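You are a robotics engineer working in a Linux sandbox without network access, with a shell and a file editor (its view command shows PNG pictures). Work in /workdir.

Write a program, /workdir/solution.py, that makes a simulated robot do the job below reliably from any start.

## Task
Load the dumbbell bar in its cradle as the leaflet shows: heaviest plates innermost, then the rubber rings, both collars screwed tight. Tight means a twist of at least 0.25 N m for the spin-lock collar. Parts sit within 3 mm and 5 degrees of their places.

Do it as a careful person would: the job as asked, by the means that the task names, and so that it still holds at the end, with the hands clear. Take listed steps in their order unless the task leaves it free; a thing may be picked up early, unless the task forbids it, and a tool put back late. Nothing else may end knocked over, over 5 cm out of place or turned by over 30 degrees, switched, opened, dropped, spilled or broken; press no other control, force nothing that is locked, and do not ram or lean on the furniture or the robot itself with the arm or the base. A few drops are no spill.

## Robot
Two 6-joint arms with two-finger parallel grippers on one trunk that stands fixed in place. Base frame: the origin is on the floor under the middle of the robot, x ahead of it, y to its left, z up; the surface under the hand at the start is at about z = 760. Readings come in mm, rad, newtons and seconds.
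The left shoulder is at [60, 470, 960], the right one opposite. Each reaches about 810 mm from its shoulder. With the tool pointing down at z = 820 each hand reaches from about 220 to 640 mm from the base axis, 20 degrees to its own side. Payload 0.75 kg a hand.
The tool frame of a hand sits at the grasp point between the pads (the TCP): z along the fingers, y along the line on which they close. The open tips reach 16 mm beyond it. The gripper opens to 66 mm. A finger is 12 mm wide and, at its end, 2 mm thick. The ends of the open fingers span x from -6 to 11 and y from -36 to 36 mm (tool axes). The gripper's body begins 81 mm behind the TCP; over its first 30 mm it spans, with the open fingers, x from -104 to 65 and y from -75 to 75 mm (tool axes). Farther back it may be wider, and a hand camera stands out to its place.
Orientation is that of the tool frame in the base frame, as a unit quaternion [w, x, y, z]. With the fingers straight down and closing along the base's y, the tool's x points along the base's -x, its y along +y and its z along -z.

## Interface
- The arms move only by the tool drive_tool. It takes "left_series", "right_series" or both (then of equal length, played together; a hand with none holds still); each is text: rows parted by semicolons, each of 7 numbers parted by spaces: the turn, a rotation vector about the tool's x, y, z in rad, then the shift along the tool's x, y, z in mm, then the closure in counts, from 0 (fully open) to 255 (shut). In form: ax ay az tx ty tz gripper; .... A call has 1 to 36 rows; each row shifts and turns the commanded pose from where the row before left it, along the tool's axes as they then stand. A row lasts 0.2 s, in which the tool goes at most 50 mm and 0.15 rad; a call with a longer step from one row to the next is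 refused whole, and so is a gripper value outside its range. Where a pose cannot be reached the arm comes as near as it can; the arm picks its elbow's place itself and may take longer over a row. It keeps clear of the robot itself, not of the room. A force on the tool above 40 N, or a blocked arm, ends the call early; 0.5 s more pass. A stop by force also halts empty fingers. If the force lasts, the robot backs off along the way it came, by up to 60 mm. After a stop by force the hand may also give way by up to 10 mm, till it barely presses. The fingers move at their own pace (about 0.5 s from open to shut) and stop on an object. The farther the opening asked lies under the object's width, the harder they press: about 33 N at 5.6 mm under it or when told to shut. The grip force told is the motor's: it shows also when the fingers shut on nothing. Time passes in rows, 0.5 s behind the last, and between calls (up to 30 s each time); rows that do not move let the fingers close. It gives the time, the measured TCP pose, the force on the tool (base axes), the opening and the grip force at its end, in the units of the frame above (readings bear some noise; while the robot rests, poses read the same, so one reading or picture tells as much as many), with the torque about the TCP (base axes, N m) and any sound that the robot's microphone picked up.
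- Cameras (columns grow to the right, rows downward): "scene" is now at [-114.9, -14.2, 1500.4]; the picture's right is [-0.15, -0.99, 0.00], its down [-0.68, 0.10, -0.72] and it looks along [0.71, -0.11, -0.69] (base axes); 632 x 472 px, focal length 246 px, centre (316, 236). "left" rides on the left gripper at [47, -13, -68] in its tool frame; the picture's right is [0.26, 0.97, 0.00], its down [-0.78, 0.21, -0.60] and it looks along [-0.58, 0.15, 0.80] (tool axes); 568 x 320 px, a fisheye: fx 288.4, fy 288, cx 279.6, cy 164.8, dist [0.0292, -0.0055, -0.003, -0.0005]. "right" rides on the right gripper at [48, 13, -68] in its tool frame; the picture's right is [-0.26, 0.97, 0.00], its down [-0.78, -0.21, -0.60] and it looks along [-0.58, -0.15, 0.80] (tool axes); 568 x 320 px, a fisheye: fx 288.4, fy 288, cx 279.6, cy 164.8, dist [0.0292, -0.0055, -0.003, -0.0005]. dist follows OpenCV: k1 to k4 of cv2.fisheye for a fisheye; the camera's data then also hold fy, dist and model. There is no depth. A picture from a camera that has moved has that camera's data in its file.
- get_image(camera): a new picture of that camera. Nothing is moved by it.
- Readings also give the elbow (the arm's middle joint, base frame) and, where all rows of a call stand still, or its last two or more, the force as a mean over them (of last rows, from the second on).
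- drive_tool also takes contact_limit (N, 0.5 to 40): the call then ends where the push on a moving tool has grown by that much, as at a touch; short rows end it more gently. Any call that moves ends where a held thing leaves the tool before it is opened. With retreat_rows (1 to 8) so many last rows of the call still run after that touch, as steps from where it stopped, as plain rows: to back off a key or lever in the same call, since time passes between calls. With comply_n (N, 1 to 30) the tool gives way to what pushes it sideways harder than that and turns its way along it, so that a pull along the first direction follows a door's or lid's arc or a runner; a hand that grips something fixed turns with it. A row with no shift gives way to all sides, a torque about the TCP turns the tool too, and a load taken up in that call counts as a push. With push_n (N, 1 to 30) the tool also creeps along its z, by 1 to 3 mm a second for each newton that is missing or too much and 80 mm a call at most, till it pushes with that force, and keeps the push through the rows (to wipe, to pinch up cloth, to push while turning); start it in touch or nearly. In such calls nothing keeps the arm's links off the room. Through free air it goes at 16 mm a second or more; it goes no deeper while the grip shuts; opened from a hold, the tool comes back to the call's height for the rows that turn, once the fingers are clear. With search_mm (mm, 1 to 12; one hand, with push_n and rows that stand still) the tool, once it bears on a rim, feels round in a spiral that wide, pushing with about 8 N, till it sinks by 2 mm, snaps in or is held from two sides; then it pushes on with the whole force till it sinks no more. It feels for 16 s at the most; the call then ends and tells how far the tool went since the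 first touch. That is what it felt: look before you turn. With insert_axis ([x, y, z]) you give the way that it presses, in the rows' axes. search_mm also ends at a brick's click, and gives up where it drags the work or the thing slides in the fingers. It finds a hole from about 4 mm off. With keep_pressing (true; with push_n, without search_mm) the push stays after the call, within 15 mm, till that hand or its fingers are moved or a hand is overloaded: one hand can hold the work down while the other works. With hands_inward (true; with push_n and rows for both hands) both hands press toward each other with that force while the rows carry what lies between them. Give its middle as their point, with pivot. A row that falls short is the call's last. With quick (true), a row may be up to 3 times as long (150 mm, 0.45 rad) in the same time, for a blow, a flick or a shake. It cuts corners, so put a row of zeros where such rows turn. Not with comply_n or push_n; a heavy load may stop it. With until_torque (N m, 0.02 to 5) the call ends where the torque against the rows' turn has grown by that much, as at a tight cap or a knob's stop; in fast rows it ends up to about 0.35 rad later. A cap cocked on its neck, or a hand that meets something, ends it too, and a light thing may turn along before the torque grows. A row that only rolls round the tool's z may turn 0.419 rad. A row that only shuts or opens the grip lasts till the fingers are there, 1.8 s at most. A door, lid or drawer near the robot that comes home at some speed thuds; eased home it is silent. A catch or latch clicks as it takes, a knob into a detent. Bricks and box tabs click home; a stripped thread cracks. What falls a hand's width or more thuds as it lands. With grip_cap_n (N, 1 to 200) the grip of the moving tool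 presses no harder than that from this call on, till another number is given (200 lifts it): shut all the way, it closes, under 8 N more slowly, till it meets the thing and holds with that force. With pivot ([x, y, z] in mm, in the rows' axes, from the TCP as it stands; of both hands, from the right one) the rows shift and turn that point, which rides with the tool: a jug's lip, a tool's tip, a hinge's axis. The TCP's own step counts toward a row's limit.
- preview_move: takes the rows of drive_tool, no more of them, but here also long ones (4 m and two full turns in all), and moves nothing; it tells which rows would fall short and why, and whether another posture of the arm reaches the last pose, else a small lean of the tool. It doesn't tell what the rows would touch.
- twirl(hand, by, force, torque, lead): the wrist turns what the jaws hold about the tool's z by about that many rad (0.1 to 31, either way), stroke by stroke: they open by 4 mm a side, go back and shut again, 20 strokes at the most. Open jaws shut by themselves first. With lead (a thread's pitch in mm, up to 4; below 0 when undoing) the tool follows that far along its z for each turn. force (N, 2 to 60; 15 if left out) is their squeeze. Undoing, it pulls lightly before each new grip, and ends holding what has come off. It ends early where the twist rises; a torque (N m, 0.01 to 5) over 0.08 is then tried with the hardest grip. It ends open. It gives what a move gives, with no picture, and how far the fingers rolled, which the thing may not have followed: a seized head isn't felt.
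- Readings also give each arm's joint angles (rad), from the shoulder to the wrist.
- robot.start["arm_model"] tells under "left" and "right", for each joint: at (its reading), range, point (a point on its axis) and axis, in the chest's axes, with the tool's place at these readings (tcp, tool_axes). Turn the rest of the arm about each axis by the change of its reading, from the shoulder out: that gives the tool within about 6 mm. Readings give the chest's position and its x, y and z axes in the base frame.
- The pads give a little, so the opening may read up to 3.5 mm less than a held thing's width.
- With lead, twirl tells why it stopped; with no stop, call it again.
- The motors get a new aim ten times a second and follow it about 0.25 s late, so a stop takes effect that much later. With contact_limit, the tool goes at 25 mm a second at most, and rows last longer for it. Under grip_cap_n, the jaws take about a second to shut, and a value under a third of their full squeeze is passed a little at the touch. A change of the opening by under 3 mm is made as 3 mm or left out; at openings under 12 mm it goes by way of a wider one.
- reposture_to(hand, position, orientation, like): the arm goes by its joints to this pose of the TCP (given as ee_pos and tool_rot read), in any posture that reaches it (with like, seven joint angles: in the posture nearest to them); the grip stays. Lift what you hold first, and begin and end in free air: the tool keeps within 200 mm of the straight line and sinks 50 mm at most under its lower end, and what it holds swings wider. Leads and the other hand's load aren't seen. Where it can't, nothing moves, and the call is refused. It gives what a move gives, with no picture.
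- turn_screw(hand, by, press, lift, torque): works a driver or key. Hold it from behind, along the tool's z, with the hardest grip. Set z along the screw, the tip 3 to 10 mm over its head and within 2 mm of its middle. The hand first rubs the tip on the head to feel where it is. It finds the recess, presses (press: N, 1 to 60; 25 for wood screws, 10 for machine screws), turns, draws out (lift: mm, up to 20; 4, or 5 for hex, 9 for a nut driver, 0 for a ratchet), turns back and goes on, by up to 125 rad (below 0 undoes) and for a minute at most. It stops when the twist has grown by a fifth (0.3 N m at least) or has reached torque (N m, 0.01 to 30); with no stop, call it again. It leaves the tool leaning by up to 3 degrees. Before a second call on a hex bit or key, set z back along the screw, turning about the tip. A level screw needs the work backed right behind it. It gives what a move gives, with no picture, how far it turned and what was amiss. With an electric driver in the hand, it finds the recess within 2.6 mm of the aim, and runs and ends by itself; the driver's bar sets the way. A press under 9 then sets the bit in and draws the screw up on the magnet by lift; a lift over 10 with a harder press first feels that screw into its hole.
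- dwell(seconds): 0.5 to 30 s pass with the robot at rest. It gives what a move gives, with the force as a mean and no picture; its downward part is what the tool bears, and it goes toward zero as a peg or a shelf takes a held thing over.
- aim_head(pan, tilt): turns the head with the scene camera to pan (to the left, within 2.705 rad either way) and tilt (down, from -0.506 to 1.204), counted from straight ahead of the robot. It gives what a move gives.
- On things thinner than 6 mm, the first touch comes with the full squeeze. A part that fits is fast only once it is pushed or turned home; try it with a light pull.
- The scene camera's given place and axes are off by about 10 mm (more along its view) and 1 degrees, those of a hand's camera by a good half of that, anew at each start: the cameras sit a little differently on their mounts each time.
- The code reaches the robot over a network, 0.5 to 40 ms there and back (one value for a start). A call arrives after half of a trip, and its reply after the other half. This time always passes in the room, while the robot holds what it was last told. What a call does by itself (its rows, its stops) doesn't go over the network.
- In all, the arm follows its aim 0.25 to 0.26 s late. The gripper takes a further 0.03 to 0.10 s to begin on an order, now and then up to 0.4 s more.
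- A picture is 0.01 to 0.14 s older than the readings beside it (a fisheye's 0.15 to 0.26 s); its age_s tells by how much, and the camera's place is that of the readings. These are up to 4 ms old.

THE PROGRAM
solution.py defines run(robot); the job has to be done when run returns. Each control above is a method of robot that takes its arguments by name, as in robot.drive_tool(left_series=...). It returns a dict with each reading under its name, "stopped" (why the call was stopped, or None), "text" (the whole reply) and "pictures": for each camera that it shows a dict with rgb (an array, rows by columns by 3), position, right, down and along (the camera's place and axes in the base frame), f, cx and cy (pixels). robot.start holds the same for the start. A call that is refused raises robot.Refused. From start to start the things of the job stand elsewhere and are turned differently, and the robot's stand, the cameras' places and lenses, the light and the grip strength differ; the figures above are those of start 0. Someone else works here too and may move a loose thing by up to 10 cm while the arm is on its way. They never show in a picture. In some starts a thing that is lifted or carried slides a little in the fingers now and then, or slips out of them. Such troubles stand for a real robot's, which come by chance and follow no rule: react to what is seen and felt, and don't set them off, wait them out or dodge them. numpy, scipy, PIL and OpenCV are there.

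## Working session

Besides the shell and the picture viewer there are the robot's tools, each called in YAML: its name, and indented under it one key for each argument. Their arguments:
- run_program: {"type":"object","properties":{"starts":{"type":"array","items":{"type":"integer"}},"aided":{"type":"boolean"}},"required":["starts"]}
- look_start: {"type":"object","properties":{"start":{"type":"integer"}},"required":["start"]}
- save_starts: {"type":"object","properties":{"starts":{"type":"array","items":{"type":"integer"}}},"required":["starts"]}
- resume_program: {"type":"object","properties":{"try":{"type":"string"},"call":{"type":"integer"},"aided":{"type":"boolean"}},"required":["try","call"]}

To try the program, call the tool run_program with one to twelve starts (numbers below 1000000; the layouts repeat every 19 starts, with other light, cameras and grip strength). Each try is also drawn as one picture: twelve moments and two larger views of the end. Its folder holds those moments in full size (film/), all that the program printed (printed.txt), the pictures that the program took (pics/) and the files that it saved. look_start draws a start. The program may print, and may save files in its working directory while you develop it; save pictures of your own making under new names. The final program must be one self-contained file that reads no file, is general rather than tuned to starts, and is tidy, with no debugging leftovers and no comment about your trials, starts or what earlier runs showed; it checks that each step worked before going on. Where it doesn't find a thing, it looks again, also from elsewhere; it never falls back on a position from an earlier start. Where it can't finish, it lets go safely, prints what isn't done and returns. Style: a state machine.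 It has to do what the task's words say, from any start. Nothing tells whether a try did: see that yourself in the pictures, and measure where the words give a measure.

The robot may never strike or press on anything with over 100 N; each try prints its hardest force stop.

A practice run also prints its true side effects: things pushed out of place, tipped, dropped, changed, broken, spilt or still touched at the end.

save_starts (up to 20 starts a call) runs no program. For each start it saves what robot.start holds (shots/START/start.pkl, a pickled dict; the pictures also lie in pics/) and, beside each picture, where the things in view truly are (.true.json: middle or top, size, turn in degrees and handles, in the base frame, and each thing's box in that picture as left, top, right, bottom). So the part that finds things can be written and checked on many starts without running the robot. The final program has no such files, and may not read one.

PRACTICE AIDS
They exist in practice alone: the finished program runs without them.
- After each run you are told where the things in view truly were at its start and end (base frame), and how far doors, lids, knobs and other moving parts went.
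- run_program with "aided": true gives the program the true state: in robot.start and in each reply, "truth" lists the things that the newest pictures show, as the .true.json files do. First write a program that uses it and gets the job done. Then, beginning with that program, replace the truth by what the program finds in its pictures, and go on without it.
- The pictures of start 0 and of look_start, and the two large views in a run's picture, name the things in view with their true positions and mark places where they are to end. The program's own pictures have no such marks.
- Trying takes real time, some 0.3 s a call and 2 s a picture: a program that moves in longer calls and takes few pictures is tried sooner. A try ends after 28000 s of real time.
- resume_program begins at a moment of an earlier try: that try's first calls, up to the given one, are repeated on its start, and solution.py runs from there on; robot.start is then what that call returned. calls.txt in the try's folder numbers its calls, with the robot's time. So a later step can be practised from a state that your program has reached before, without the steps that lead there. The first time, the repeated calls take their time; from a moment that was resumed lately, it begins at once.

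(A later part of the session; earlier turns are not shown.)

```bash
cd /workdir && ls dev && cat dev/mk.sh && wc -l dev/p*.py
```

```text
bt.py
cal1.py
cal2.py
cal3.py
cr.py
data.py
ev.py
ex1.py
ex2.py
ex3.py
ex4.py
ex5.py
ex6.py
ex7.py
ex8.py
ex9.py
fing.pkl
hist.py
jl.py
jolt.py
k1.py
kc.pkl
kc.py
kc2.py
kc3.py
kc4.py
kc5.py
lag.py
ld.py
lg.py
mk.sh
mock.py
mock2.py
mock3.py
mv.py
old
old3
old5
old6
old7
old8
old9
out.txt
p0_head.py
p1_motion.py
p2_things.py
p3a_fit.py
p3b_looks.py
p3c_eyes.py
p4_job.py
po.py
r1.py
r10.py
r2.py
r3.py
r4.py
r5.py
r6.py
r7.py
r8.py
r9.py
replay.py
sheet.py
sl.py
sol_032_dev.py
spin.py
t3_truth.py
tl.py
tr.sh
vz.py
x1.py
x10.py
x11.py
x12.py
x13.py
x14.py
x15.py
x16.py
x17.py
x18.py
x2.py
x3.py
x4.py
x5.py
x6.py
x7.py
x8.py
x9.py
zz_dev.py
#!/bin/bash
# mk.sh dev|final [RESUME tuple] [extra.py]
cd /workdir/dev
cat p0_head.py p1_motion.py p2_things.py p3a_fit.py p3b_looks.py p3c_eyes.py p4_job.py | grep -v "DEBUG" > ../solution.py
[ "$1" = dev ] && cat zz_dev.py $3 >> ../solution.py
[ -n "$2" ] && echo "RESUME = $2" >> ../solution.py
python3 -m py_compile ../solution.py; python3 -m pyflakes ../solution.py 2>/dev/null | head
   71 dev/p0_head.py
  256 dev/p1_motion.py
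  152 dev/p2_things.py
  246 dev/p3a_fit.py
  113 dev/p3b_looks.py
  181 dev/p3c_eyes.py
  477 dev/p4_job.py
   20 dev/po.py
 1516 total
```

```bash
cd /workdir && cat dev/p0_head.py dev/p1_motion.py dev/p2_things.py
```

```text
"""Load a spin-lock dumbbell bar: plates by weight, rubber rings, then both collars screwed tight.

Lengths are in mm, angles in rad unless a name says degrees, forces in N.
"""
from contextlib import suppress
from dataclasses import dataclass, field

import cv2
import numpy as np
from scipy.linalg import block_diag
from scipy.ndimage import correlate1d, gaussian_filter1d, maximum_filter1d
from scipy.spatial.transform import Rotation

UP = np.array([0.0, 0.0, 1.0])
LEFT = np.array([0.0, 1.0, 0.0])
ORIGIN = np.zeros(3)


class Trouble(Exception):
    """A step did not work out."""


class OutOfReach(Trouble):
    """A move was not begun, as the arm cannot make it."""


# ---------------------------------------------------------------- geometry

def norm(v):
    return float(np.linalg.norm(v))


def unit(v):
    return np.asarray(v, float) / norm(v)


def across(v, axis):
    """The part of v that is square to a unit axis."""
    return v - axis * (v @ axis)


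def rotation(vector):
    return cv2.Rodrigues(np.asarray(vector, float))[0]


def rotation_vector(matrix):
    return Rotation.from_matrix(matrix).as_rotvec()


def turn_onto(a, b):
    """The smallest rotation that takes direction a onto direction b."""
    axis = np.cross(a, b)
    return rotation(axis * np.arctan2(norm(axis), a @ b) / max(norm(axis), 1e-12))


def side_grip(axis, pitch_degrees):
    """Tool axes with the jaws closing along `axis` and the fingers pitched forward from straight down."""
    pitch = np.radians(pitch_degrees)
    ahead = unit(np.cross(axis, UP))
    z = ahead * np.sin(pitch) + np.cross(axis, ahead) * np.cos(pitch)
    return np.column_stack([np.cross(axis, z), axis, z])


def fork_grip(outward, lean_degrees):
    """Tool axes with the jaws closing across the bar, leaning in from its end, camera outermost."""
    lean = np.radians(lean_degrees)
    up = unit(across(UP, outward))
    z = -outward * np.sin(lean) - up * np.cos(lean)
    x = outward * np.cos(lean) - up * np.sin(lean)
    return np.column_stack([x, np.cross(z, x), z])


# ---------------------------------------------------------------- arms

class Chain:
    """Kinematics of one arm, from the model that the robot gives."""

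    def __init__(self, model, chest):
        self.live = [i for i, axis in enumerate(model["axis"]) if norm(axis) > 0.5]
        self.zero = np.array(model["at"])[self.live]
        self.range = np.array(model["range"])[self.live]
        self.points = np.array(model["point"])[self.live] + chest
        self.axes = np.array([unit(model["axis"][i]) for i in self.live])
        self.tcp = np.array(model["tcp"]) + chest
        self.tool = Rotation.from_matrix(np.array(model["tool_axes"]).T).as_matrix()

    def forward(self, q, spot=ORIGIN):
        """Place of a point that rides with the tool, the tool's axes, and the Jacobian there."""
        turn, shift, axes, points = np.eye(3), ORIGIN, [], []
        for axis, point, angle in zip(self.axes, self.points, q - self.zero):
            axes.append(turn @ axis)
            points.append(turn @ point + shift)
            turn = turn @ rotation(axis * angle)
            shift = points[-1] - turn @ point
        tool = turn @ self.tool
        place = turn @ self.tcp + shift + tool @ spot
        axes = np.array(axes)
        return place, tool, np.vstack([np.cross(axes, place - np.array(points)).T, axes.T])

    def inverse(self, place, tool, q, spot=ORIGIN, shoulder=None):
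        """Joints near q for that pose, or None.

        Given a least shoulder angle, the tool gives way (mainly about its y) to keep that and a bent elbow.
        """
        q, (low, high), weights, damping, allowed = np.array(q, float), self.range.T.copy(), np.eye(6), 1e-5, 0.005
        weights[:3] /= 200
        if shoulder is not None:
            low[1:3], weights[3:, 3:] = (shoulder, min(q[2], 0.18)), np.diag([0.1, 0.015, 0.1]) @ tool.T
            damping, allowed = 3e-4, 0.02
        for _ in range(80):
            at, axes, jacobian = self.forward(q, spot)
            error = weights @ np.r_[place - at, rotation_vector(tool @ axes.T)]
            jacobian, stiffness = weights @ jacobian, (damping + 0.1 * error @ error) * np.eye(6)
            step = np.linalg.solve(jacobian.T @ jacobian + stiffness, jacobian.T @ error)
            jacobian[:, (q <= low) & (step < 0)] = 0
            step = np.linalg.solve(jacobian.T @ jacobian + stiffness, jacobian.T @ error)
            if np.abs(step).max() < 2e-5:
                break
            q = np.clip(q + step * min(1, 0.3 / np.abs(step).max()), low, high)
        return q if norm(error) < allowed else None


class Arm:
    """One arm. Its joints are soft and stick, so each is aimed past its goal by what it will lag."""

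    STIFFNESS = np.array([60.0, 200.0, 230.0, 50.0, 100.0, 9.5])     # N m / rad
    FRICTION = np.array([2.0, 13.0, 8.0, 3.0, 3.0, 5.0]) / 1000      # lag that friction causes
    OWN_WEIGHT = 16.9                                                # N, as if all of it hung at the wrist
    WRIST = np.array([0.0, 0.0, -200.0])                             # in the tool frame
    LIFT_LIMIT = 12.2                                                # N m that the shoulder can raise

    def __init__(self, cell, name):
        self.cell, self.name = cell, name
        model, chest = cell.reply["arm_model"][name], np.array(cell.reply["chest position"])
        self.nominal = Chain(model, chest)      # as the robot reckons
        self.chain = Chain(model, chest)        # as corrected by sight
        self.aim = self.q
        self.bias, self.friction, self.way = np.zeros(6), self.FRICTION.copy(), np.zeros(6)
        self.spread = np.array([np.diag([0.01, 0.3 * lag]) ** 2 for lag in self.FRICTION])
        self.closure = 0
        self.weight, self.spot = 0.0, ORIGIN

    def reading(self, key):
        return self.cell.reply[f"{self.name}_{key}"]

    @property
    def q(self):
        """Joint angles, refined by the more finely given place of the tool."""
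        q = np.array(self.reading("joint angles"))[self.chain.live]
        place, _, jacobian = self.nominal.forward(q)
        linear = jacobian[:3]
        return q + linear.T @ np.linalg.solve(linear @ linear.T + 4e3 * np.eye(3), self.reading("ee_pos") - place)

    @property
    def width(self):
        return self.reading("grip_width")

    def pose(self, spot=ORIGIN):
        return self.chain.forward(self.q, spot)[:2]

    def flex(self, q, force, spot):
        """How far the aim has to lead the joints for the tool to exert that force."""
        return self.chain.forward(q, spot)[2][:3].T @ force / 1000 / self.STIFFNESS

    def lead(self, q, way):
        return self.bias + self.flex(q, self.weight * UP, self.spot) + self.friction * way

    def send(self, aims, rest=1, **options):
        """Play a list of joint aims as rows."""
        rows, (place, tool, _) = [], self.nominal.forward(self.aim)
        for aim in aims:
            end, end_tool, _ = self.nominal.forward(aim)
            count = int(max(norm(end - place) / 40, np.abs(aim - self.aim).max() / 0.2,
                            norm(rotation_vector(tool.T @ end_tool)) / 0.13)) + 1
            for q in np.linspace(self.aim, aim, count + 1)[1:]:
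                end, end_tool, _ = self.nominal.forward(q)
                rows.append(np.r_[rotation_vector(tool.T @ end_tool), tool.T @ (end - place)])
                place, tool = end, end_tool
            self.aim = aim
        rows += [np.zeros(6)] * rest
        lines = [" ".join(f"{v:.6f}" for v in row) + f" {self.closure}" for row in rows]
        for first in range(0, len(lines), 36):
            series = {f"{self.name}_series": "; ".join(lines[first:first + 36])}
            reply = self.cell.call("drive_tool", **series, **options)
            if reply["stopped"] or "commanded pose is now" in reply["text"] or "out of reach" in reply["text"]:
                self.aim, self.way = self.q, np.zeros(6)
                raise Trouble(f"the {self.name} arm was stopped: {reply['stopped'] or 'out of reach'}")

    def shoulder_load(self, q):
        loads = ((self.OWN_WEIGHT, self.WRIST), (self.weight, self.spot))
        return -sum(weight * self.chain.forward(q, spot)[2][2, 1] for weight, spot in loads) / 1000

    def strain(self, place, tool, spot=ORIGIN):
        """By how much a pose straightens the elbow or the wrist, or rolls the forearm, beyond what is easy."""
        q = self.chain.inverse(place, tool, self.chain.zero, spot)
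        return np.inf if q is None else max(0.7 - q[2], 0.5 - q[4], abs(q[3]) - 1.3, 0.0)

    def solve(self, place, tool, q, spot=ORIGIN):
        """Joints for a pose. A shoulder that bears more than it can raise is only let down."""
        laden = self.shoulder_load(q) > self.LIFT_LIMIT
        goal = None if laden else self.chain.inverse(place, tool, q, spot)
        if goal is None or goal[2] < 0.18:
            goal = self.chain.inverse(place, tool, q, spot, shoulder=q[1] if laden else self.chain.range[1, 0])
        if goal is None:
            raise OutOfReach(f"the {self.name} arm cannot reach {np.round(place)}")
        return goal

    def follow(self, path):
        """Move through joint goals in free air, and learn the joints' lag from where they come to rest."""
        start = last = self.q
        aims = []
        for q in path:
            self.way = np.where(np.abs(q - last) > 7e-4, np.sign(q - last), self.way)
            aims.append(q + self.lead(q, self.way))
            last = q
        self.send(aims)
        now = self.q
        surprise = self.aim - now - self.lead(now, self.way)
        for joint in np.flatnonzero((np.abs(now - start) > 1e-3) | (np.abs(last - start) > 1e-3)):
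            spread, blend = self.spread[joint], np.array([1.0, self.way[joint]])
            spread += np.diag([2e-3 + 0.01 * min(np.abs(last - start).max(), 0.6), 6e-4]) ** 2
            gain = spread @ blend / (blend @ spread @ blend + 2.5e-3 ** 2)
            spread -= np.outer(gain, blend @ spread)
            self.bias[joint] += gain[0] * surprise[joint]
            self.friction[joint] = max(self.friction[joint] + gain[1] * surprise[joint], 1e-3)

    def move(self, place, tool=None, spot=ORIGIN, pace=30.0, within=None):
        """Take a point that rides with the tool straight to a place; `within` asks for that accuracy."""
        q = self.q
        start, axes, _ = self.chain.forward(q, spot)
        tool = axes if tool is None else tool
        twist = rotation_vector(tool @ axes.T)
        count = int(max(norm(place - start) / pace, norm(twist) / 0.11)) + 1
        path = []
        for share in np.linspace(0, 1, count + 1)[1:]:
            now = self.chain.forward(q)[1]
            turn = rotation_vector(rotation(share * twist) @ axes @ now.T)
            turn *= 0.3 / max(norm(turn), 0.3)      # a tool that has given way comes back by degrees
            q = self.solve(start + share * (place - start), rotation(turn) @ now, q, spot)
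            path.append(q)
        self.follow(path)
        for _ in range(4 if within else 0):
            if norm(self.pose(spot)[0] - place) < within:
                break
            self.follow([self.solve(place, tool, self.q, spot)])

    def shift(self, step, **options):
        self.move(self.pose()[0] + step, **options)

    def press(self, place, tool, spot, force):
        """Aim at a pose that lies at or near a touch, and add a force there."""
        q = self.solve(place, tool, self.q, spot)
        onward = np.linalg.lstsq(self.chain.forward(q, spot)[2], np.r_[unit(force), ORIGIN], rcond=None)[0]
        self.way = np.clip((q - self.q + 2 * onward) / 1.5e-3, -1, 1)
        self.send([q + self.lead(q, self.way) + self.flex(q, force, spot)], rest=0)

    def roll(self, q, angle, force):
        """Roll the tool about its z from the joints q while pushing; gives the twist that it then exerts."""
        _, tool, jacobian = self.chain.forward(q)
        self.way = np.r_[np.zeros(5), np.sign(jacobian[3:, 5] @ tool[:, 2])]
        self.send([q + self.way * angle + self.lead(q, self.way) + self.flex(q, force, ORIGIN)], rest=0)
        return -tool[:, 2] @ self.reading("moment")

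    def relax(self):
        """Aim where the arm is, so that it presses on nothing."""
        q = self.q
        self.way = np.zeros(6)
        self.send([q + self.lead(q, self.way)])

    def jaws(self, opening, wait=True):
        self.closure = int(np.clip(round((66 - opening) / 0.259), 0, 255))
        if wait:
            self.send([], rest=4)

    def anchor(self):
        """Make the robot's commanded pose and the aim kept here the same."""
        self.aim = self.q
        place, tool, _ = self.nominal.forward(self.aim)
        self.cell.call("reposture_to", hand=self.name, position=place.tolist(),
                       orientation=np.roll(Rotation.from_matrix(tool).as_quat(), 1).tolist())



class Alignment:
    """Learns how far an arm's joints are misread, from how the bar's tip seems to move with the arm's posture.

    It is a Kalman filter over the six joint errors, the tip's place and the bar's heading.
    """

    NOISE = np.diag([2.5, 2.5, 2.5, 0.015, 0.015]) ** 2       # of a sighting's place, slope and heading
    DRIFT = np.diag([0.5, 0.5, 0.05, 0.002]) ** 2             # of the bar's place and heading between sightings

    def __init__(self, arm):
        self.arm, self.tip, self.outward = arm, None, None
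        self.spread = np.diag(np.r_[np.radians([1.0, 0.5, 0.7, 2.5, 1.3, 2.0]), np.zeros(4)]) ** 2

    def restart(self, tip, outward):
        """Forget where the bar was, for a rough new place."""
        self.tip, self.outward = tip, outward
        self.spread = block_diag(self.spread[:6, :6], np.diag([15.0, 15.0, 2.0, 0.02]) ** 2)

    def model(self, point):
        """How a sighting at that point differs from the bar per unit of each error."""
        tcp, tool = self.arm.pose()
        jacobian = self.arm.chain.forward(self.arm.q, tool.T @ (point - tcp))[2]
        turning = np.cross(self.outward, [UP, np.cross(UP, self.outward)]) @ jacobian[3:]
        return np.hstack([np.vstack([jacobian[:3], turning]), -np.eye(5)[:, [0, 1, 2, 4]]])

    def doubt(self):
        """How far off the tip may seem in the arm's present posture."""
        model = self.model(self.tip)[:3]
        return np.sqrt(np.diag(model @ self.spread @ model.T))

    def sight(self, tip, axis):
        """Take in a sighting and correct the arm's model; gives the sighted tip by the corrected model."""
        (tcp, tool), model, noise = self.arm.pose(), self.model(tip), self.NOISE
        surprise = np.r_[self.tip - tip, -axis @ UP, -axis @ np.cross(UP, self.outward)]
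        self.spread[6:, 6:] += self.DRIFT
        if surprise @ np.linalg.solve(model @ self.spread @ model.T + noise, surprise) > 22:
            self.spread[6:, 6:] += np.diag(surprise[[0, 1, 2, 4]] * [1, 1, 0, 1]) ** 2      # the bar may have moved
            noise = 4 * noise
        gain = self.spread @ model.T @ np.linalg.inv(model @ self.spread @ model.T + noise)
        self.spread -= gain @ model @ self.spread
        step = gain @ surprise
        self.arm.chain.zero = self.arm.chain.zero - step[:6]
        self.tip, self.outward = self.tip + step[6:9], rotation(UP * step[9]) @ self.outward
        return self.arm.pose(tool.T @ (tip - tcp))[0]

# ---------------------------------------------------------------- the things of the job

BAR_HALF = 148.0          # from the bar's middle to either tip
BAR_RADIUS = 12.5
HOLE = 13.5               # radius of the hole in a plate or ring
FLANGE = 75.0             # from the bar's middle to the face that the first plate rests on
THREAD_START = 140.0      # where a collar's middle stops sliding and has to be turned
THREAD_PITCH = 2.0
TABLE = 760.0
BAR_HEIGHT = TABLE + 90.0
HOLDER_FLOOR = TABLE + 9.0


@dataclass(frozen=True)
class Kind:
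    name: str
    look: str
    radius: float
    thickness: float
    mass: float           # kg
    spot: tuple           # where its middle sits in the tool frame when it is held
    home: float           # its middle's distance from the bar's middle when loaded
    short: float          # how far from home the fingers have to let go of it
    play: float           # how far from home it is left; the collar closes the stack up
    support: float = 0.5  # how much of its outline a picture has to bear out


RED = Kind("1 kg plate", "red", 64.0, 10.0, 1.0, (18, 0, 40), 80.0, 2.0, 0.8)
BLUE = Kind("0.75 kg plate", "blue", 56.5, 10.0, 0.75, (16, 0, 35), 90.0, 27.0, 4.0)
YELLOW = Kind("0.5 kg plate", "yellow", 46.5, 10.0, 0.5, (10, 0, 33), 100.0, 24.0, 4.5)
GREEN = Kind("0.25 kg plate", "green", 34.0, 10.0, 0.25, (4, 0, 33), 110.0, 20.0, 5.0)
RING = Kind("rubber ring", "black", 24.5, 5.0, 0.01, (3, 0, 33), 117.5, 16.0, 5.5, 0.6)
COLLAR = Kind("collar", "chrome", 27.5, 20.0, 0.15, (-3.5, 0, 3.5), 130.0, 8.0, 0.0, 0.38)
PLATES = (RED, BLUE, YELLOW, GREEN)
ORDER = (*PLATES, RING, COLLAR)


@dataclass
class Part:
    """A loose part as last seen; its normal points away from the bar's middle."""
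    kind: Kind
    centre: np.ndarray
    normal: np.ndarray

    def standing(self):
        """Whether it rests on its rim on the table, upright or leaning."""
        steepness = norm(self.normal[:2])
        return steepness > 0.75 and abs(self.centre[2] - self.kind.radius * steepness - TABLE - 4) < 18

    def well_held(self):
        """Whether a part given in the tool frame is held surely and with its hole free."""
        x, _, z = self.centre
        fingertips = np.hypot(max(abs(x - 3) - 5, 0), z - 16)
        return (norm(self.centre - self.kind.spot) < 10
                and (self.kind is COLLAR or HOLE - 1.5 < fingertips < self.kind.radius - 3))


@dataclass
class End:
    """One end of the bar with the arm that serves it."""
    arm: Arm
    side: int
    alignment: Alignment
    tip: np.ndarray = None                          # as last seen
    row: np.ndarray = None                          # the direction of the holder's row of slots
    lifted: Kind = None                             # the part last lifted
    foot: np.ndarray = None                         # where that part stood
    roll: float = 0.0                               # how far its collar is turned
    waiting: dict = field(default_factory=dict)     # kind -> Part still in the holder
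    loaded: dict = field(default_factory=dict)      # kind -> its middle's distance from the bar's middle

    @property
    def outward(self):
        return self.alignment.outward

    @property
    def outermost(self):
        return next(reversed(self.loaded), None)

    @property
    def slack(self):
        """How far the outermost part is from home."""
        return self.loaded[self.outermost] - self.outermost.home if self.loaded else 0.0

    @property
    def loose_weight(self):
        """The weight of the parts that have yet to slide."""
        return sum(kind.mass * 9.81 for kind, distance in self.loaded.items() if distance > kind.home + kind.play + 1)

    def point(self, distance):
        """The point on the bar's axis at that distance from its middle."""
        return self.tip + self.outward * (distance - BAR_HALF)

    def distance(self, point):
        return BAR_HALF + (point - self.tip) @ self.outward

    def close_up(self):
        """Where the outermost part has been pushed against others, these have gone along."""
        limit = np.inf
        for kind in reversed(self.loaded):
            self.loaded[kind] = max(min(self.loaded[kind], limit - kind.thickness / 2), kind.home)
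            limit = self.loaded[kind] - kind.thickness / 2

    def bears(self, point):
        """Whether a thing seen about there is part of the bar's load."""
        return self.distance(point) < BAR_HALF + 10 and norm(across(point - self.tip, self.outward)[:2]) < 70

    def note_row(self, plates):
        """Note plates seen in the holder; the parts not yet seen are presumed in the gaps between them."""
        if plates and self.lifted is None:
            feet = sorted((across(plate.centre, UP) for plate in plates), key=self.distance)
            self.row = unit(feet[-1] - feet[0]) if norm(feet[-1] - feet[0]) > 120 else self.outward
            gaps = [(a + b) / 2 for a, b in zip(feet, feet[1:]) if norm(b - a) > 70] or feet
            for kind in ORDER:
                foot = gaps[-1 if kind is COLLAR else 0]
                self.waiting[kind] = Part(kind, foot + UP * (HOLDER_FLOOR + kind.radius), self.row)
        self.waiting.update({plate.kind: Part(plate.kind, plate.centre, self.row) for plate in plates})

    def note_found(self, found):
        """Note a part found by the hand's camera; where a plate was off, so are the others in its holder."""
        in_holder = found.kind in PLATES and not self.mislaid(found.kind)
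        shift = across(found.centre - self.waiting[found.kind].centre, UP) * in_holder
        self.waiting = {kind: Part(kind, part.centre + shift, part.normal) for kind, part in self.waiting.items()}
        self.waiting[found.kind] = found

    def mislaid(self, kind):
        """Whether that is a plate which has been lifted but not loaded, and so may have rolled anywhere."""
        return kind in PLATES and kind is self.lifted and kind not in self.loaded

    def like_last(self, part):
        """A part seen from afar, put in line with the one last lifted unless it clearly is not."""
        aside = ORIGIN if self.foot is None else across(part.centre - UP * part.kind.radius - self.foot, self.row)
        return Part(part.kind, part.centre - aside * (norm(aside) < 14), part.normal)


class Cell:
    """The robot, with its newest readings."""

    def __init__(self, robot):
        self.robot, self.reply = robot, robot.start

    def call(self, control, **arguments):
        try:
            self.reply = getattr(self.robot, control)(**arguments)
        except self.robot.Refused as refusal:
            raise Trouble(f"{control} was refused: {refusal}") from refusal
        return self.reply

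    def picture(self, camera):
        return self.robot.get_image(camera=camera)["pictures"][camera]
```

```bash
cd /workdir && cat dev/p3a_fit.py dev/p3b_looks.py
```

```text
# ---------------------------------------------------------------- fitting outlines to pictures

HUES = {"red": (357, 10, 0.45), "blue": (222, 18, 0.4), "yellow": (46, 7, 0.7), "green": (128, 30, 0.35)}
SAMPLE = 0.5              # pixels between the samples along an outline's normal


def ramp(values, low, high):
    return np.clip((values - low) / (high - low), 0, 1)


class View:
    """A picture with its camera."""

    def __init__(self, picture):
        self.rgb = np.asarray(picture["rgb"], np.float32)
        self.origin = np.array(picture["position"], float)
        self.axes = Rotation.from_matrix([picture[key] for key in ("right", "down", "along")]).as_matrix()
        self.focal = np.array([picture["f"], picture.get("fy", picture["f"])])
        self.centre = np.array([picture["cx"], picture["cy"]]) - 0.5
        self.lens = np.array(picture["dist"], float) if picture.get("model") == "fisheye" else None
        self.blocked = np.zeros(self.rgb.shape[:2], np.uint8)
        hue, saturation, value = cv2.split(cv2.cvtColor(cv2.GaussianBlur(self.rgb, (0, 0), 0.7), cv2.COLOR_RGB2HSV))
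        value /= np.percentile(value, 85)
        wooden = (np.abs(hue - 35) < 15) & (saturation > 0.12) & (value > 0.6)
        wood = np.median(saturation[wooden]) if wooden.any() else 0.35
        paleness = np.where(np.abs(hue - 35) < 30, ramp(-saturation / wood, -0.7, -0.4), ramp(-saturation, -0.4, -0.3))
        self.likeness = {"black": ramp(-value, -0.5, -0.25) * ramp(-saturation * value, -0.14, -0.07),
                         "chrome": (paleness * ramp(value, 0.2, 0.35)).astype(np.float32)}
        for colour, (middle, width, least) in HUES.items():
            self.likeness[colour] = (ramp(-np.abs((hue - middle + 180) % 360 - 180), -1.6 * width, -width)
                                     * ramp(saturation, least - 0.15, least) * ramp(saturation * value, 0.03, 0.08))

    def project(self, points):
        local = (points - self.origin) @ self.axes.T
        if self.lens is None:
            return self.centre + self.focal * local[..., :2] / np.maximum(local[..., 2:], 1.0)
        radius = np.linalg.norm(local[..., :2], axis=-1, keepdims=True) + 1e-9
        angle = np.arctan2(radius, local[..., 2:])
        bent = angle * np.polyval([*self.lens[::-1], 1.0], np.minimum(angle, 1.4) ** 2)
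        return self.centre + self.focal * local[..., :2] * bent / radius

    def ray(self, pixel):
        flat = (pixel - self.centre) / self.focal
        if self.lens is None:
            return unit([*flat, 1.0]) @ self.axes
        angle = norm(flat) / np.polyval([*self.lens[::-1], 1.0], norm(flat) ** 2)
        return np.r_[flat / (norm(flat) + 1e-9) * np.sin(angle), np.cos(angle)] @ self.axes

    def patches(self, look, height, size):
        """Where things at that height stand, if they are the patches of that look that are about `size` across."""
        mask = ((self.likeness[look] > 0.25) & (self.blocked == 0)).astype(np.uint8)
        mask = cv2.morphologyEx(mask, cv2.MORPH_CLOSE, np.ones((5, 5), np.uint8))
        _, _, boxes, middles = cv2.connectedComponentsWithStats(mask)
        places = []
        for box, middle in zip(boxes[1:], middles[1:]):
            ray = self.ray(middle)
            distance = (height - self.origin[2]) / min(ray[2], -0.1)
            if 0.45 < max(box[2:4]) * distance / self.focal[0] / size < 1.7:
                places.append(self.origin + ray * distance)
        return places

    def block(self, shapes):
        """Leave out the part of the picture that these shapes cover."""
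        for shape in shapes:
            self.blocked |= shape.cover(self, self.project(shape.points(shape.outline(self))))

    def shows(self, pixels):
        within = ((pixels >= 2) & (pixels < np.array(self.rgb.shape[1::-1]) - 3)).all(axis=-1)
        return within & (self.sample(self.blocked, pixels.reshape(len(pixels), -1, 2)) == 0).reshape(within.shape)

    @staticmethod
    def sample(image, pixels):
        return cv2.remap(image, pixels.astype(np.float32), None, cv2.INTER_LINEAR, borderMode=cv2.BORDER_REPLICATE)


@dataclass
class Solid:
    """A convex solid, given by its corners. It hides what is listed after it, but for a window."""
    corners: np.ndarray
    look: str = None          # a colour, "metal" or "thread"; None if its outline is not to be fitted
    window: np.ndarray = None
    half = 0.0

    def outline(self, view):
        """Its outline as blends of neighbouring corners, evenly spaced in the picture."""
        rays = self.corners - view.origin
        rays /= np.linalg.norm(rays, axis=1, keepdims=True)
        flat = rays @ turn_onto(UP, unit(rays.mean(axis=0)))
        flat = (flat[:, :2] / np.maximum(flat[:, 2:], 0.05)).astype(np.float32)
        hull = cv2.convexHull(flat, returnPoints=False)[:, 0]
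        after = np.roll(hull, -1)
        ends = np.r_[0, np.cumsum(np.linalg.norm(rays[hull] - rays[after], axis=1))] * view.focal[0]
        marks = np.linspace(0, ends[-1], max(int(ends[-1] / 4), 32), endpoint=False)
        index = np.searchsorted(ends, marks, side="right") - 1
        return hull[index], after[index], ((marks - ends[index]) / np.diff(ends)[index])[:, None]

    def points(self, outline):
        first, second, share = outline
        return self.corners[first] * (1 - share) + self.corners[second] * share

    def cover(self, view, pixels):
        mask = np.zeros(view.rgb.shape[:2], np.uint8)
        cv2.fillPoly(mask, [np.clip(pixels, -2000, 2000).round().astype(np.int32)], 255)
        if self.window is not None:
            cv2.fillPoly(mask, [view.project(self.window).round().astype(np.int32)], 0)
        return cv2.dilate(mask, np.ones((5, 5), np.uint8))


@dataclass
class Curve:
    """A line on a surface: any "metal" edge, or the middle of a bright "rib" that reaches `half` to either side."""
    corners: np.ndarray
    look: str = "metal"
    half: np.ndarray = 0.0

    def outline(self, view):
        return slice(None)

    def points(self, outline):
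        return self.corners

    def cover(self, view, pixels):
        return np.uint8(0)


def evidence_along(view, look, pixels, normals, offsets, half):
    """For each outline pixel and each offset along its outward normal: how well the picture fits there, 0 to 1."""
    spots = pixels[:, None] + normals[:, None] * offsets[:, None]
    tangents = normals[:, None, ::-1] * [1, -1]

    def strips(places):
        sides = np.linspace(-8, 8, 11) if look == "thread" else (-1.5, 0, 1.5)
        return np.log(np.array([view.sample(view.rgb, places + tangents * side) for side in sides]) + 25)

    def gradient(places):
        return gaussian_filter1d(strips(places).mean(axis=0), 0.8 / SAMPLE, axis=1, order=1) / SAMPLE

    if look == "rib":
        rise, fall = (np.maximum(side * gradient(spots - side * (normals * half)[:, None]), 0) for side in (1, -1))
        slope = np.sqrt((rise * fall).sum(axis=2))
    else:
        slope = np.linalg.norm(gradient(spots), axis=2)
    crest = slope * np.exp(-30 * (1 - slope / (maximum_filter1d(slope, 5, axis=1) + 1e-6)))
    evidence = crest / (crest + 0.08) * ramp(slope, 0.01, 0.03) * view.shows(spots)
    if look in ("metal", "chrome", "rib"):
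        evidence *= slope / (maximum_filter1d(slope, 17, axis=1) + 1e-6)
    if look == "thread":
        inside = ramp(np.abs(np.diff(strips(spots).mean(axis=3), axis=0)).mean(axis=0), 0.02, 0.06)
    elif look in view.likeness:
        inside = view.sample(view.likeness[look], spots)
    else:
        return evidence
    drop = correlate1d(inside, np.r_[np.ones(6), np.zeros(7), -np.ones(6)] / 6, axis=1, mode="nearest")
    if look == "chrome":
        return evidence * (0.35 + 0.65 * ramp(drop, 0.05, 0.5))
    return evidence * (0.2 + 0.8 * ramp(drop, 0.05, 0.5)) * ramp(drop, -0.4, -0.1)


def trace(view, build, values, spread, reach):
    """For each visible outline pixel: how far it moves per unit of each spread, its evidence, and its look."""
    if DEBUG is not None: DEBUG.clear()
    nudged = [build(values + 0.01 * row) for row in np.diag(spread)]
    offsets = np.arange(-reach, reach + SAMPLE / 2, SAMPLE)
    hidden = np.zeros(view.rgb.shape[:2], np.uint8)
    slopes, evidence, looks = [np.zeros((0, len(values)))], [np.zeros((0, len(offsets)))], []
    for number, shape in enumerate(build(values)):
        outline = shape.outline(view)
        pixels = view.project(shape.points(outline))
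        seen = view.shows(pixels) & (view.sample(hidden, pixels[None])[0] == 0)
        if shape.look and seen.any():
            normals = np.gradient(pixels, axis=0)[:, ::-1] * [1, -1]
            normals /= np.linalg.norm(normals, axis=1, keepdims=True) + 1e-9
            moved = np.array([view.project(other[number].points(outline)) - pixels for other in nudged])
            slopes.append((moved * normals).sum(axis=2).T[seen] * 100)
            half = np.linalg.norm(view.project(shape.points(outline) + shape.half) - pixels, axis=1, keepdims=True)
            evidence.append(evidence_along(view, shape.look, pixels[seen], normals[seen], offsets, half[seen]))
            looks += [shape.look] * seen.sum()
            if DEBUG is not None: DEBUG.append(pixels[seen])
        hidden |= shape.cover(view, pixels)
    return np.vstack(slopes), np.vstack(evidence), np.array(looks)


@dataclass
class Fit:
    values: np.ndarray
    merit: float = -np.inf
    hits: np.ndarray = None   # per visible outline pixel: whether the picture bears it out
    looks: np.ndarray = None

    def support(self, *looks):
        """The share of the visible outline (of these looks) that the picture bears out."""
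        hits = self.hits[np.isin(self.looks, looks)] if looks else self.hits
        return hits.sum() / (len(hits) + 3)


def improve(view, build, spread, values, reach, blurs):
    """Scatter a swarm of guesses round the values, rank them and pull them onto the nearest edges, at each blur."""
    slopes, evidence, looks = trace(view, build, values, spread, reach)
    if len(looks) < 12:
        return Fit(values, -np.inf, np.zeros(len(looks), bool), looks)
    state, identity, dice = values / spread, np.eye(len(spread)), np.random.default_rng(0)
    rows, offsets = np.arange(len(looks)), np.arange(evidence.shape[1]) * SAMPLE - reach

    def look_up(table, steps):
        columns = np.rint((steps @ slopes.T + reach) / SAMPLE).astype(np.int32)
        return table[rows, np.clip(columns, 0, len(offsets) - 1)]

    def merit(mass, steps):
        votes = look_up(np.log1p(mass / 0.03) - 0.8, steps)
        return 0.25 * votes.sum(axis=1) - 0.5 * ((state + steps) ** 2).sum(axis=1)

    steps = np.zeros((1, len(spread)))
    for blur in blurs:
        mass, moment = (gaussian_filter1d(table, blur / SAMPLE, axis=1, mode="constant") * blur
                        for table in (evidence, evidence * offsets))
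        fineness = np.linalg.cholesky(identity + slopes.T @ slopes / len(looks) / (2.2 * blur) ** 2)
        scatter = dice.standard_normal((700, len(spread))) @ np.linalg.inv(fineness)
        guesses = steps[dice.integers(len(steps), size=len(scatter))] + scatter
        steps = np.vstack([steps, guesses[np.argsort(-merit(mass, guesses))[:40]]])
        for _ in range(4):
            near = look_up(mass, steps)
            weights = near / (near + 0.03) * 0.25 / blur ** 2
            stiffness = (weights[:, None, :] * slopes.T) @ slopes + identity
            pull = (weights * look_up(moment, steps) / (near + 1e-6)) @ slopes - state
            steps = np.linalg.solve(stiffness, pull[..., None])[..., 0]
        steps = steps[np.argsort(-merit(mass, steps))]
        steps = steps[np.sort(np.unique(np.rint(steps @ fineness * 2), axis=0, return_index=True)[1])[:10]]
    return Fit((state + steps[0]) * spread, merit(mass, steps)[0], look_up(mass, steps)[0] > 0.04, looks)


def fit_outlines(view, build, spread):
    """The values, each within about its spread of zero, at which the shapes build(values) best fit the picture.

    The first three values shift the shapes; starts are tried all over the part of the picture that they span.
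    """
    spread = np.asarray(spread, float)
    middles = [view.project(build(values)[0].corners.mean(axis=0)) for values in (0 * spread, *np.diag(spread)[:3] / 10)]
    per_pixel = np.linalg.pinv((np.array(middles[1:]) - middles[0]) * 10)
    grid = np.array([(column + row / 2, 0.87 * row) for column in range(-5, 6) for row in range(-4, 5)]) * 26
    shifts = sorted(grid @ per_pixel, key=norm)[:37]
    starts = [np.r_[shift, np.zeros(len(spread) - 3)] * spread for shift in shifts if norm(shift) < 2.3]
    fits = sorted((improve(view, build, spread, start, 28, (4.5, 3, 2, 1.3)) for start in starts),
                  key=lambda fit: -fit.merit)
    fits = [improve(view, build, spread, fit.values, 12, (2, 1.3, 0.9)) for fit in fits[:6]]
    return improve(view, build, spread, max(fits, key=lambda fit: fit.merit).values, 6, (1.0, 0.8))

# ---------------------------------------------------------------- how the things look

RIB_PITCH = 6.34          # of the rings that stand for the thread
ROUND = np.linspace(0, 2 * np.pi, 48, endpoint=False)


def square_axes(axis):
    """A level direction and an upward one, both square to the axis."""
    level = unit(np.cross(axis, UP))
    return level, np.cross(level, axis)


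def circle(centre, axis, radius, angles=ROUND):
    level, upward = square_axes(axis)
    return centre + (radius * np.cos(angles))[:, None] * level + (radius * np.sin(angles))[:, None] * upward


def drum(centre, axis, radius, thickness, bevel=1.2):
    half = thickness / 2
    profile = ((-half, radius - bevel), (bevel - half, radius), (half - bevel, radius), (half, radius - bevel))
    return np.vstack([circle(centre + axis * along, axis, size) for along, size in profile])


def displaced(centre, axis, values):
    """A centre and an axis after a shift (first three values) and a tilt (next two)."""
    level, upward = square_axes(axis)
    return centre + values[:3], unit(axis + values[3] * level + values[4] * upward)


def facing(view, centre, axis, radius):
    """The angle round an axis that faces the camera, and how far to either side a cylinder's mantle shows."""
    level, upward = square_axes(axis)
    toward = view.origin - centre
    return np.arctan2(toward @ upward, toward @ level), np.arccos(min(radius / norm(across(toward, axis)), 1))


FINGER_END = ((16, (-1.8, 7.8), (0, 2)), (-25, (-17, 15.6), (4.3, 21.4)))
FINGER_ROOT = ((-14, (-13, 14), (2.5, 17)), (-30, (-20, 19), (3, 36)), (-60, (-25, 22), (3, 48)))


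def finger_corners(sections, width):
    """The corners of both fingers in the tool frame, from their spans in x and y at some z."""
    return [np.array([(x, side * (width / 2 + y), z) for z, xs, ys in sections for x in xs for y in ys])
            for side in (1, -1)]


def part_shapes(view, kind, centre, axis, roll=0.0):
    """The shapes of a part; its axis points away from the bar's middle."""
    if kind is not COLLAR:
        toward = unit(view.origin - centre) @ axis
        face, edges = centre + axis * np.sign(toward) * kind.thickness / 2, "metal"
        if kind is RING and abs(toward) < 0.35:
            edges = None
        nearest, sweep = facing(view, centre, axis, kind.radius)
        rim = circle(face, axis, kind.radius - 1.2, nearest + np.linspace(-sweep, sweep, 30))
        return [Curve(circle(face, axis, HOLE, ROUND[::2]), edges), Curve(rim, edges if sweep > 0.5 else None),
                Solid(drum(centre, axis, kind.radius, kind.thickness), kind.look)]
    angles = np.linspace(0, 2 * np.pi, 84, endpoint=False)
    star = circle(centre, axis, 25.3 - 2.35 * np.cos(6 * (angles - roll)), angles)
    sides = np.cross(axis, np.roll(star, -1, axis=0) - np.roll(star, 1, axis=0))
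    rays = view.origin - star
    shown = (sides * rays).sum(axis=1) / np.linalg.norm(sides, axis=1) / np.linalg.norm(rays, axis=1)
    star = star + axis * (3.0 - 4.6 * np.tanh(8 * shown))[:, None]
    near, far = (circle(centre + axis * along, axis, 13.0) for along in (10, -10))
    return [Curve(near, kind.look), Curve(star, kind.look), Solid(star, window=near), Curve(far), Solid(star, window=far)]


def tip_shapes(view, tip, axis, free, girth):
    """The shapes of the bare length `free` at the bar's tip."""
    front, sweep = facing(view, tip, axis, BAR_RADIUS)
    end_on = unit(view.origin - tip) @ axis
    face = front + np.linspace(-1, 1, 36) * (1.5 + 1.55 * ramp(end_on, 0, 0.1))
    shapes = [Curve(circle(tip, axis, 10.5, face)),
              Curve(circle(tip, axis, 5.8, ROUND[::2]), "metal" if end_on > 0.4 else None),
              Curve(circle(tip - axis * 2, axis, BAR_RADIUS), "metal" if end_on > 0.8 else None)]
    for depth in RIB_PITCH * np.arange(1, 11):
        rib = circle(tip - axis * depth, axis, BAR_RADIUS, front + np.linspace(-0.7, 0.7, 11) * sweep)
        shapes.append(Curve(rib, "rib" if depth < free - 2 and end_on < 0.8 else None, axis * 1.45))
    for side in (1, -1):
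        flank = circle(tip, axis, 12.0 + girth, np.array([front + side * sweep]))
        flank = flank - axis * np.linspace(free - 4, 4, 30)[::side, None]
        shapes.append(Curve(flank, "thread" if free > 15 and end_on < 0.8 else None))
    return shapes + [Solid(drum(tip - axis * free / 2, axis, BAR_RADIUS, free))]


def bar_shapes(view, tip, axis, loaded, girth=0.0, roll=0.0):
    """The shapes of one end of the bar with its load (kind -> distance), as seen from beyond its tip."""
    def at(distance):
        return tip + axis * (distance - BAR_HALF)

    covered = max([FLANGE] + [distance + kind.thickness / 2 for kind, distance in loaded.items()])
    shapes = tip_shapes(view, tip, axis, max(BAR_HALF - covered, 3.0), girth)
    for kind, distance in reversed(loaded.items()):
        if kind is COLLAR:
            bore, star, cover, _, _ = part_shapes(view, kind, at(distance), axis, roll)
            shapes = [bore, star] + shapes + [Solid(cover.corners)]
        else:
            shapes += part_shapes(view, kind, at(distance) - UP * 0.8, axis)
    return shapes + [Solid(drum(at(FLANGE - 4), axis, 21.5, 8.0), "metal")]


def cradle_shapes(view, middle, axis, cant=0.0):
    """The shapes of the cradle under a bar with that middle, nearest first."""
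    frame = np.array([axis, *square_axes(axis)]) @ rotation(axis * cant)

    def block(along, width, height):
        corners = np.array([(a, w, h) for a in along for w in (-width, width) for h in height])
        return Solid(middle + corners @ frame, "black")

    toward = np.sign((view.origin - middle) @ axis)
    posts = [block((side * 55, side * 66), 24.5, (-73, 14)) for side in (toward, -toward)]
    return [Solid(drum(middle, axis, 14.0, 2 * FLANGE)), *posts, block((-66, 66), 80, (-90, -73))]
```

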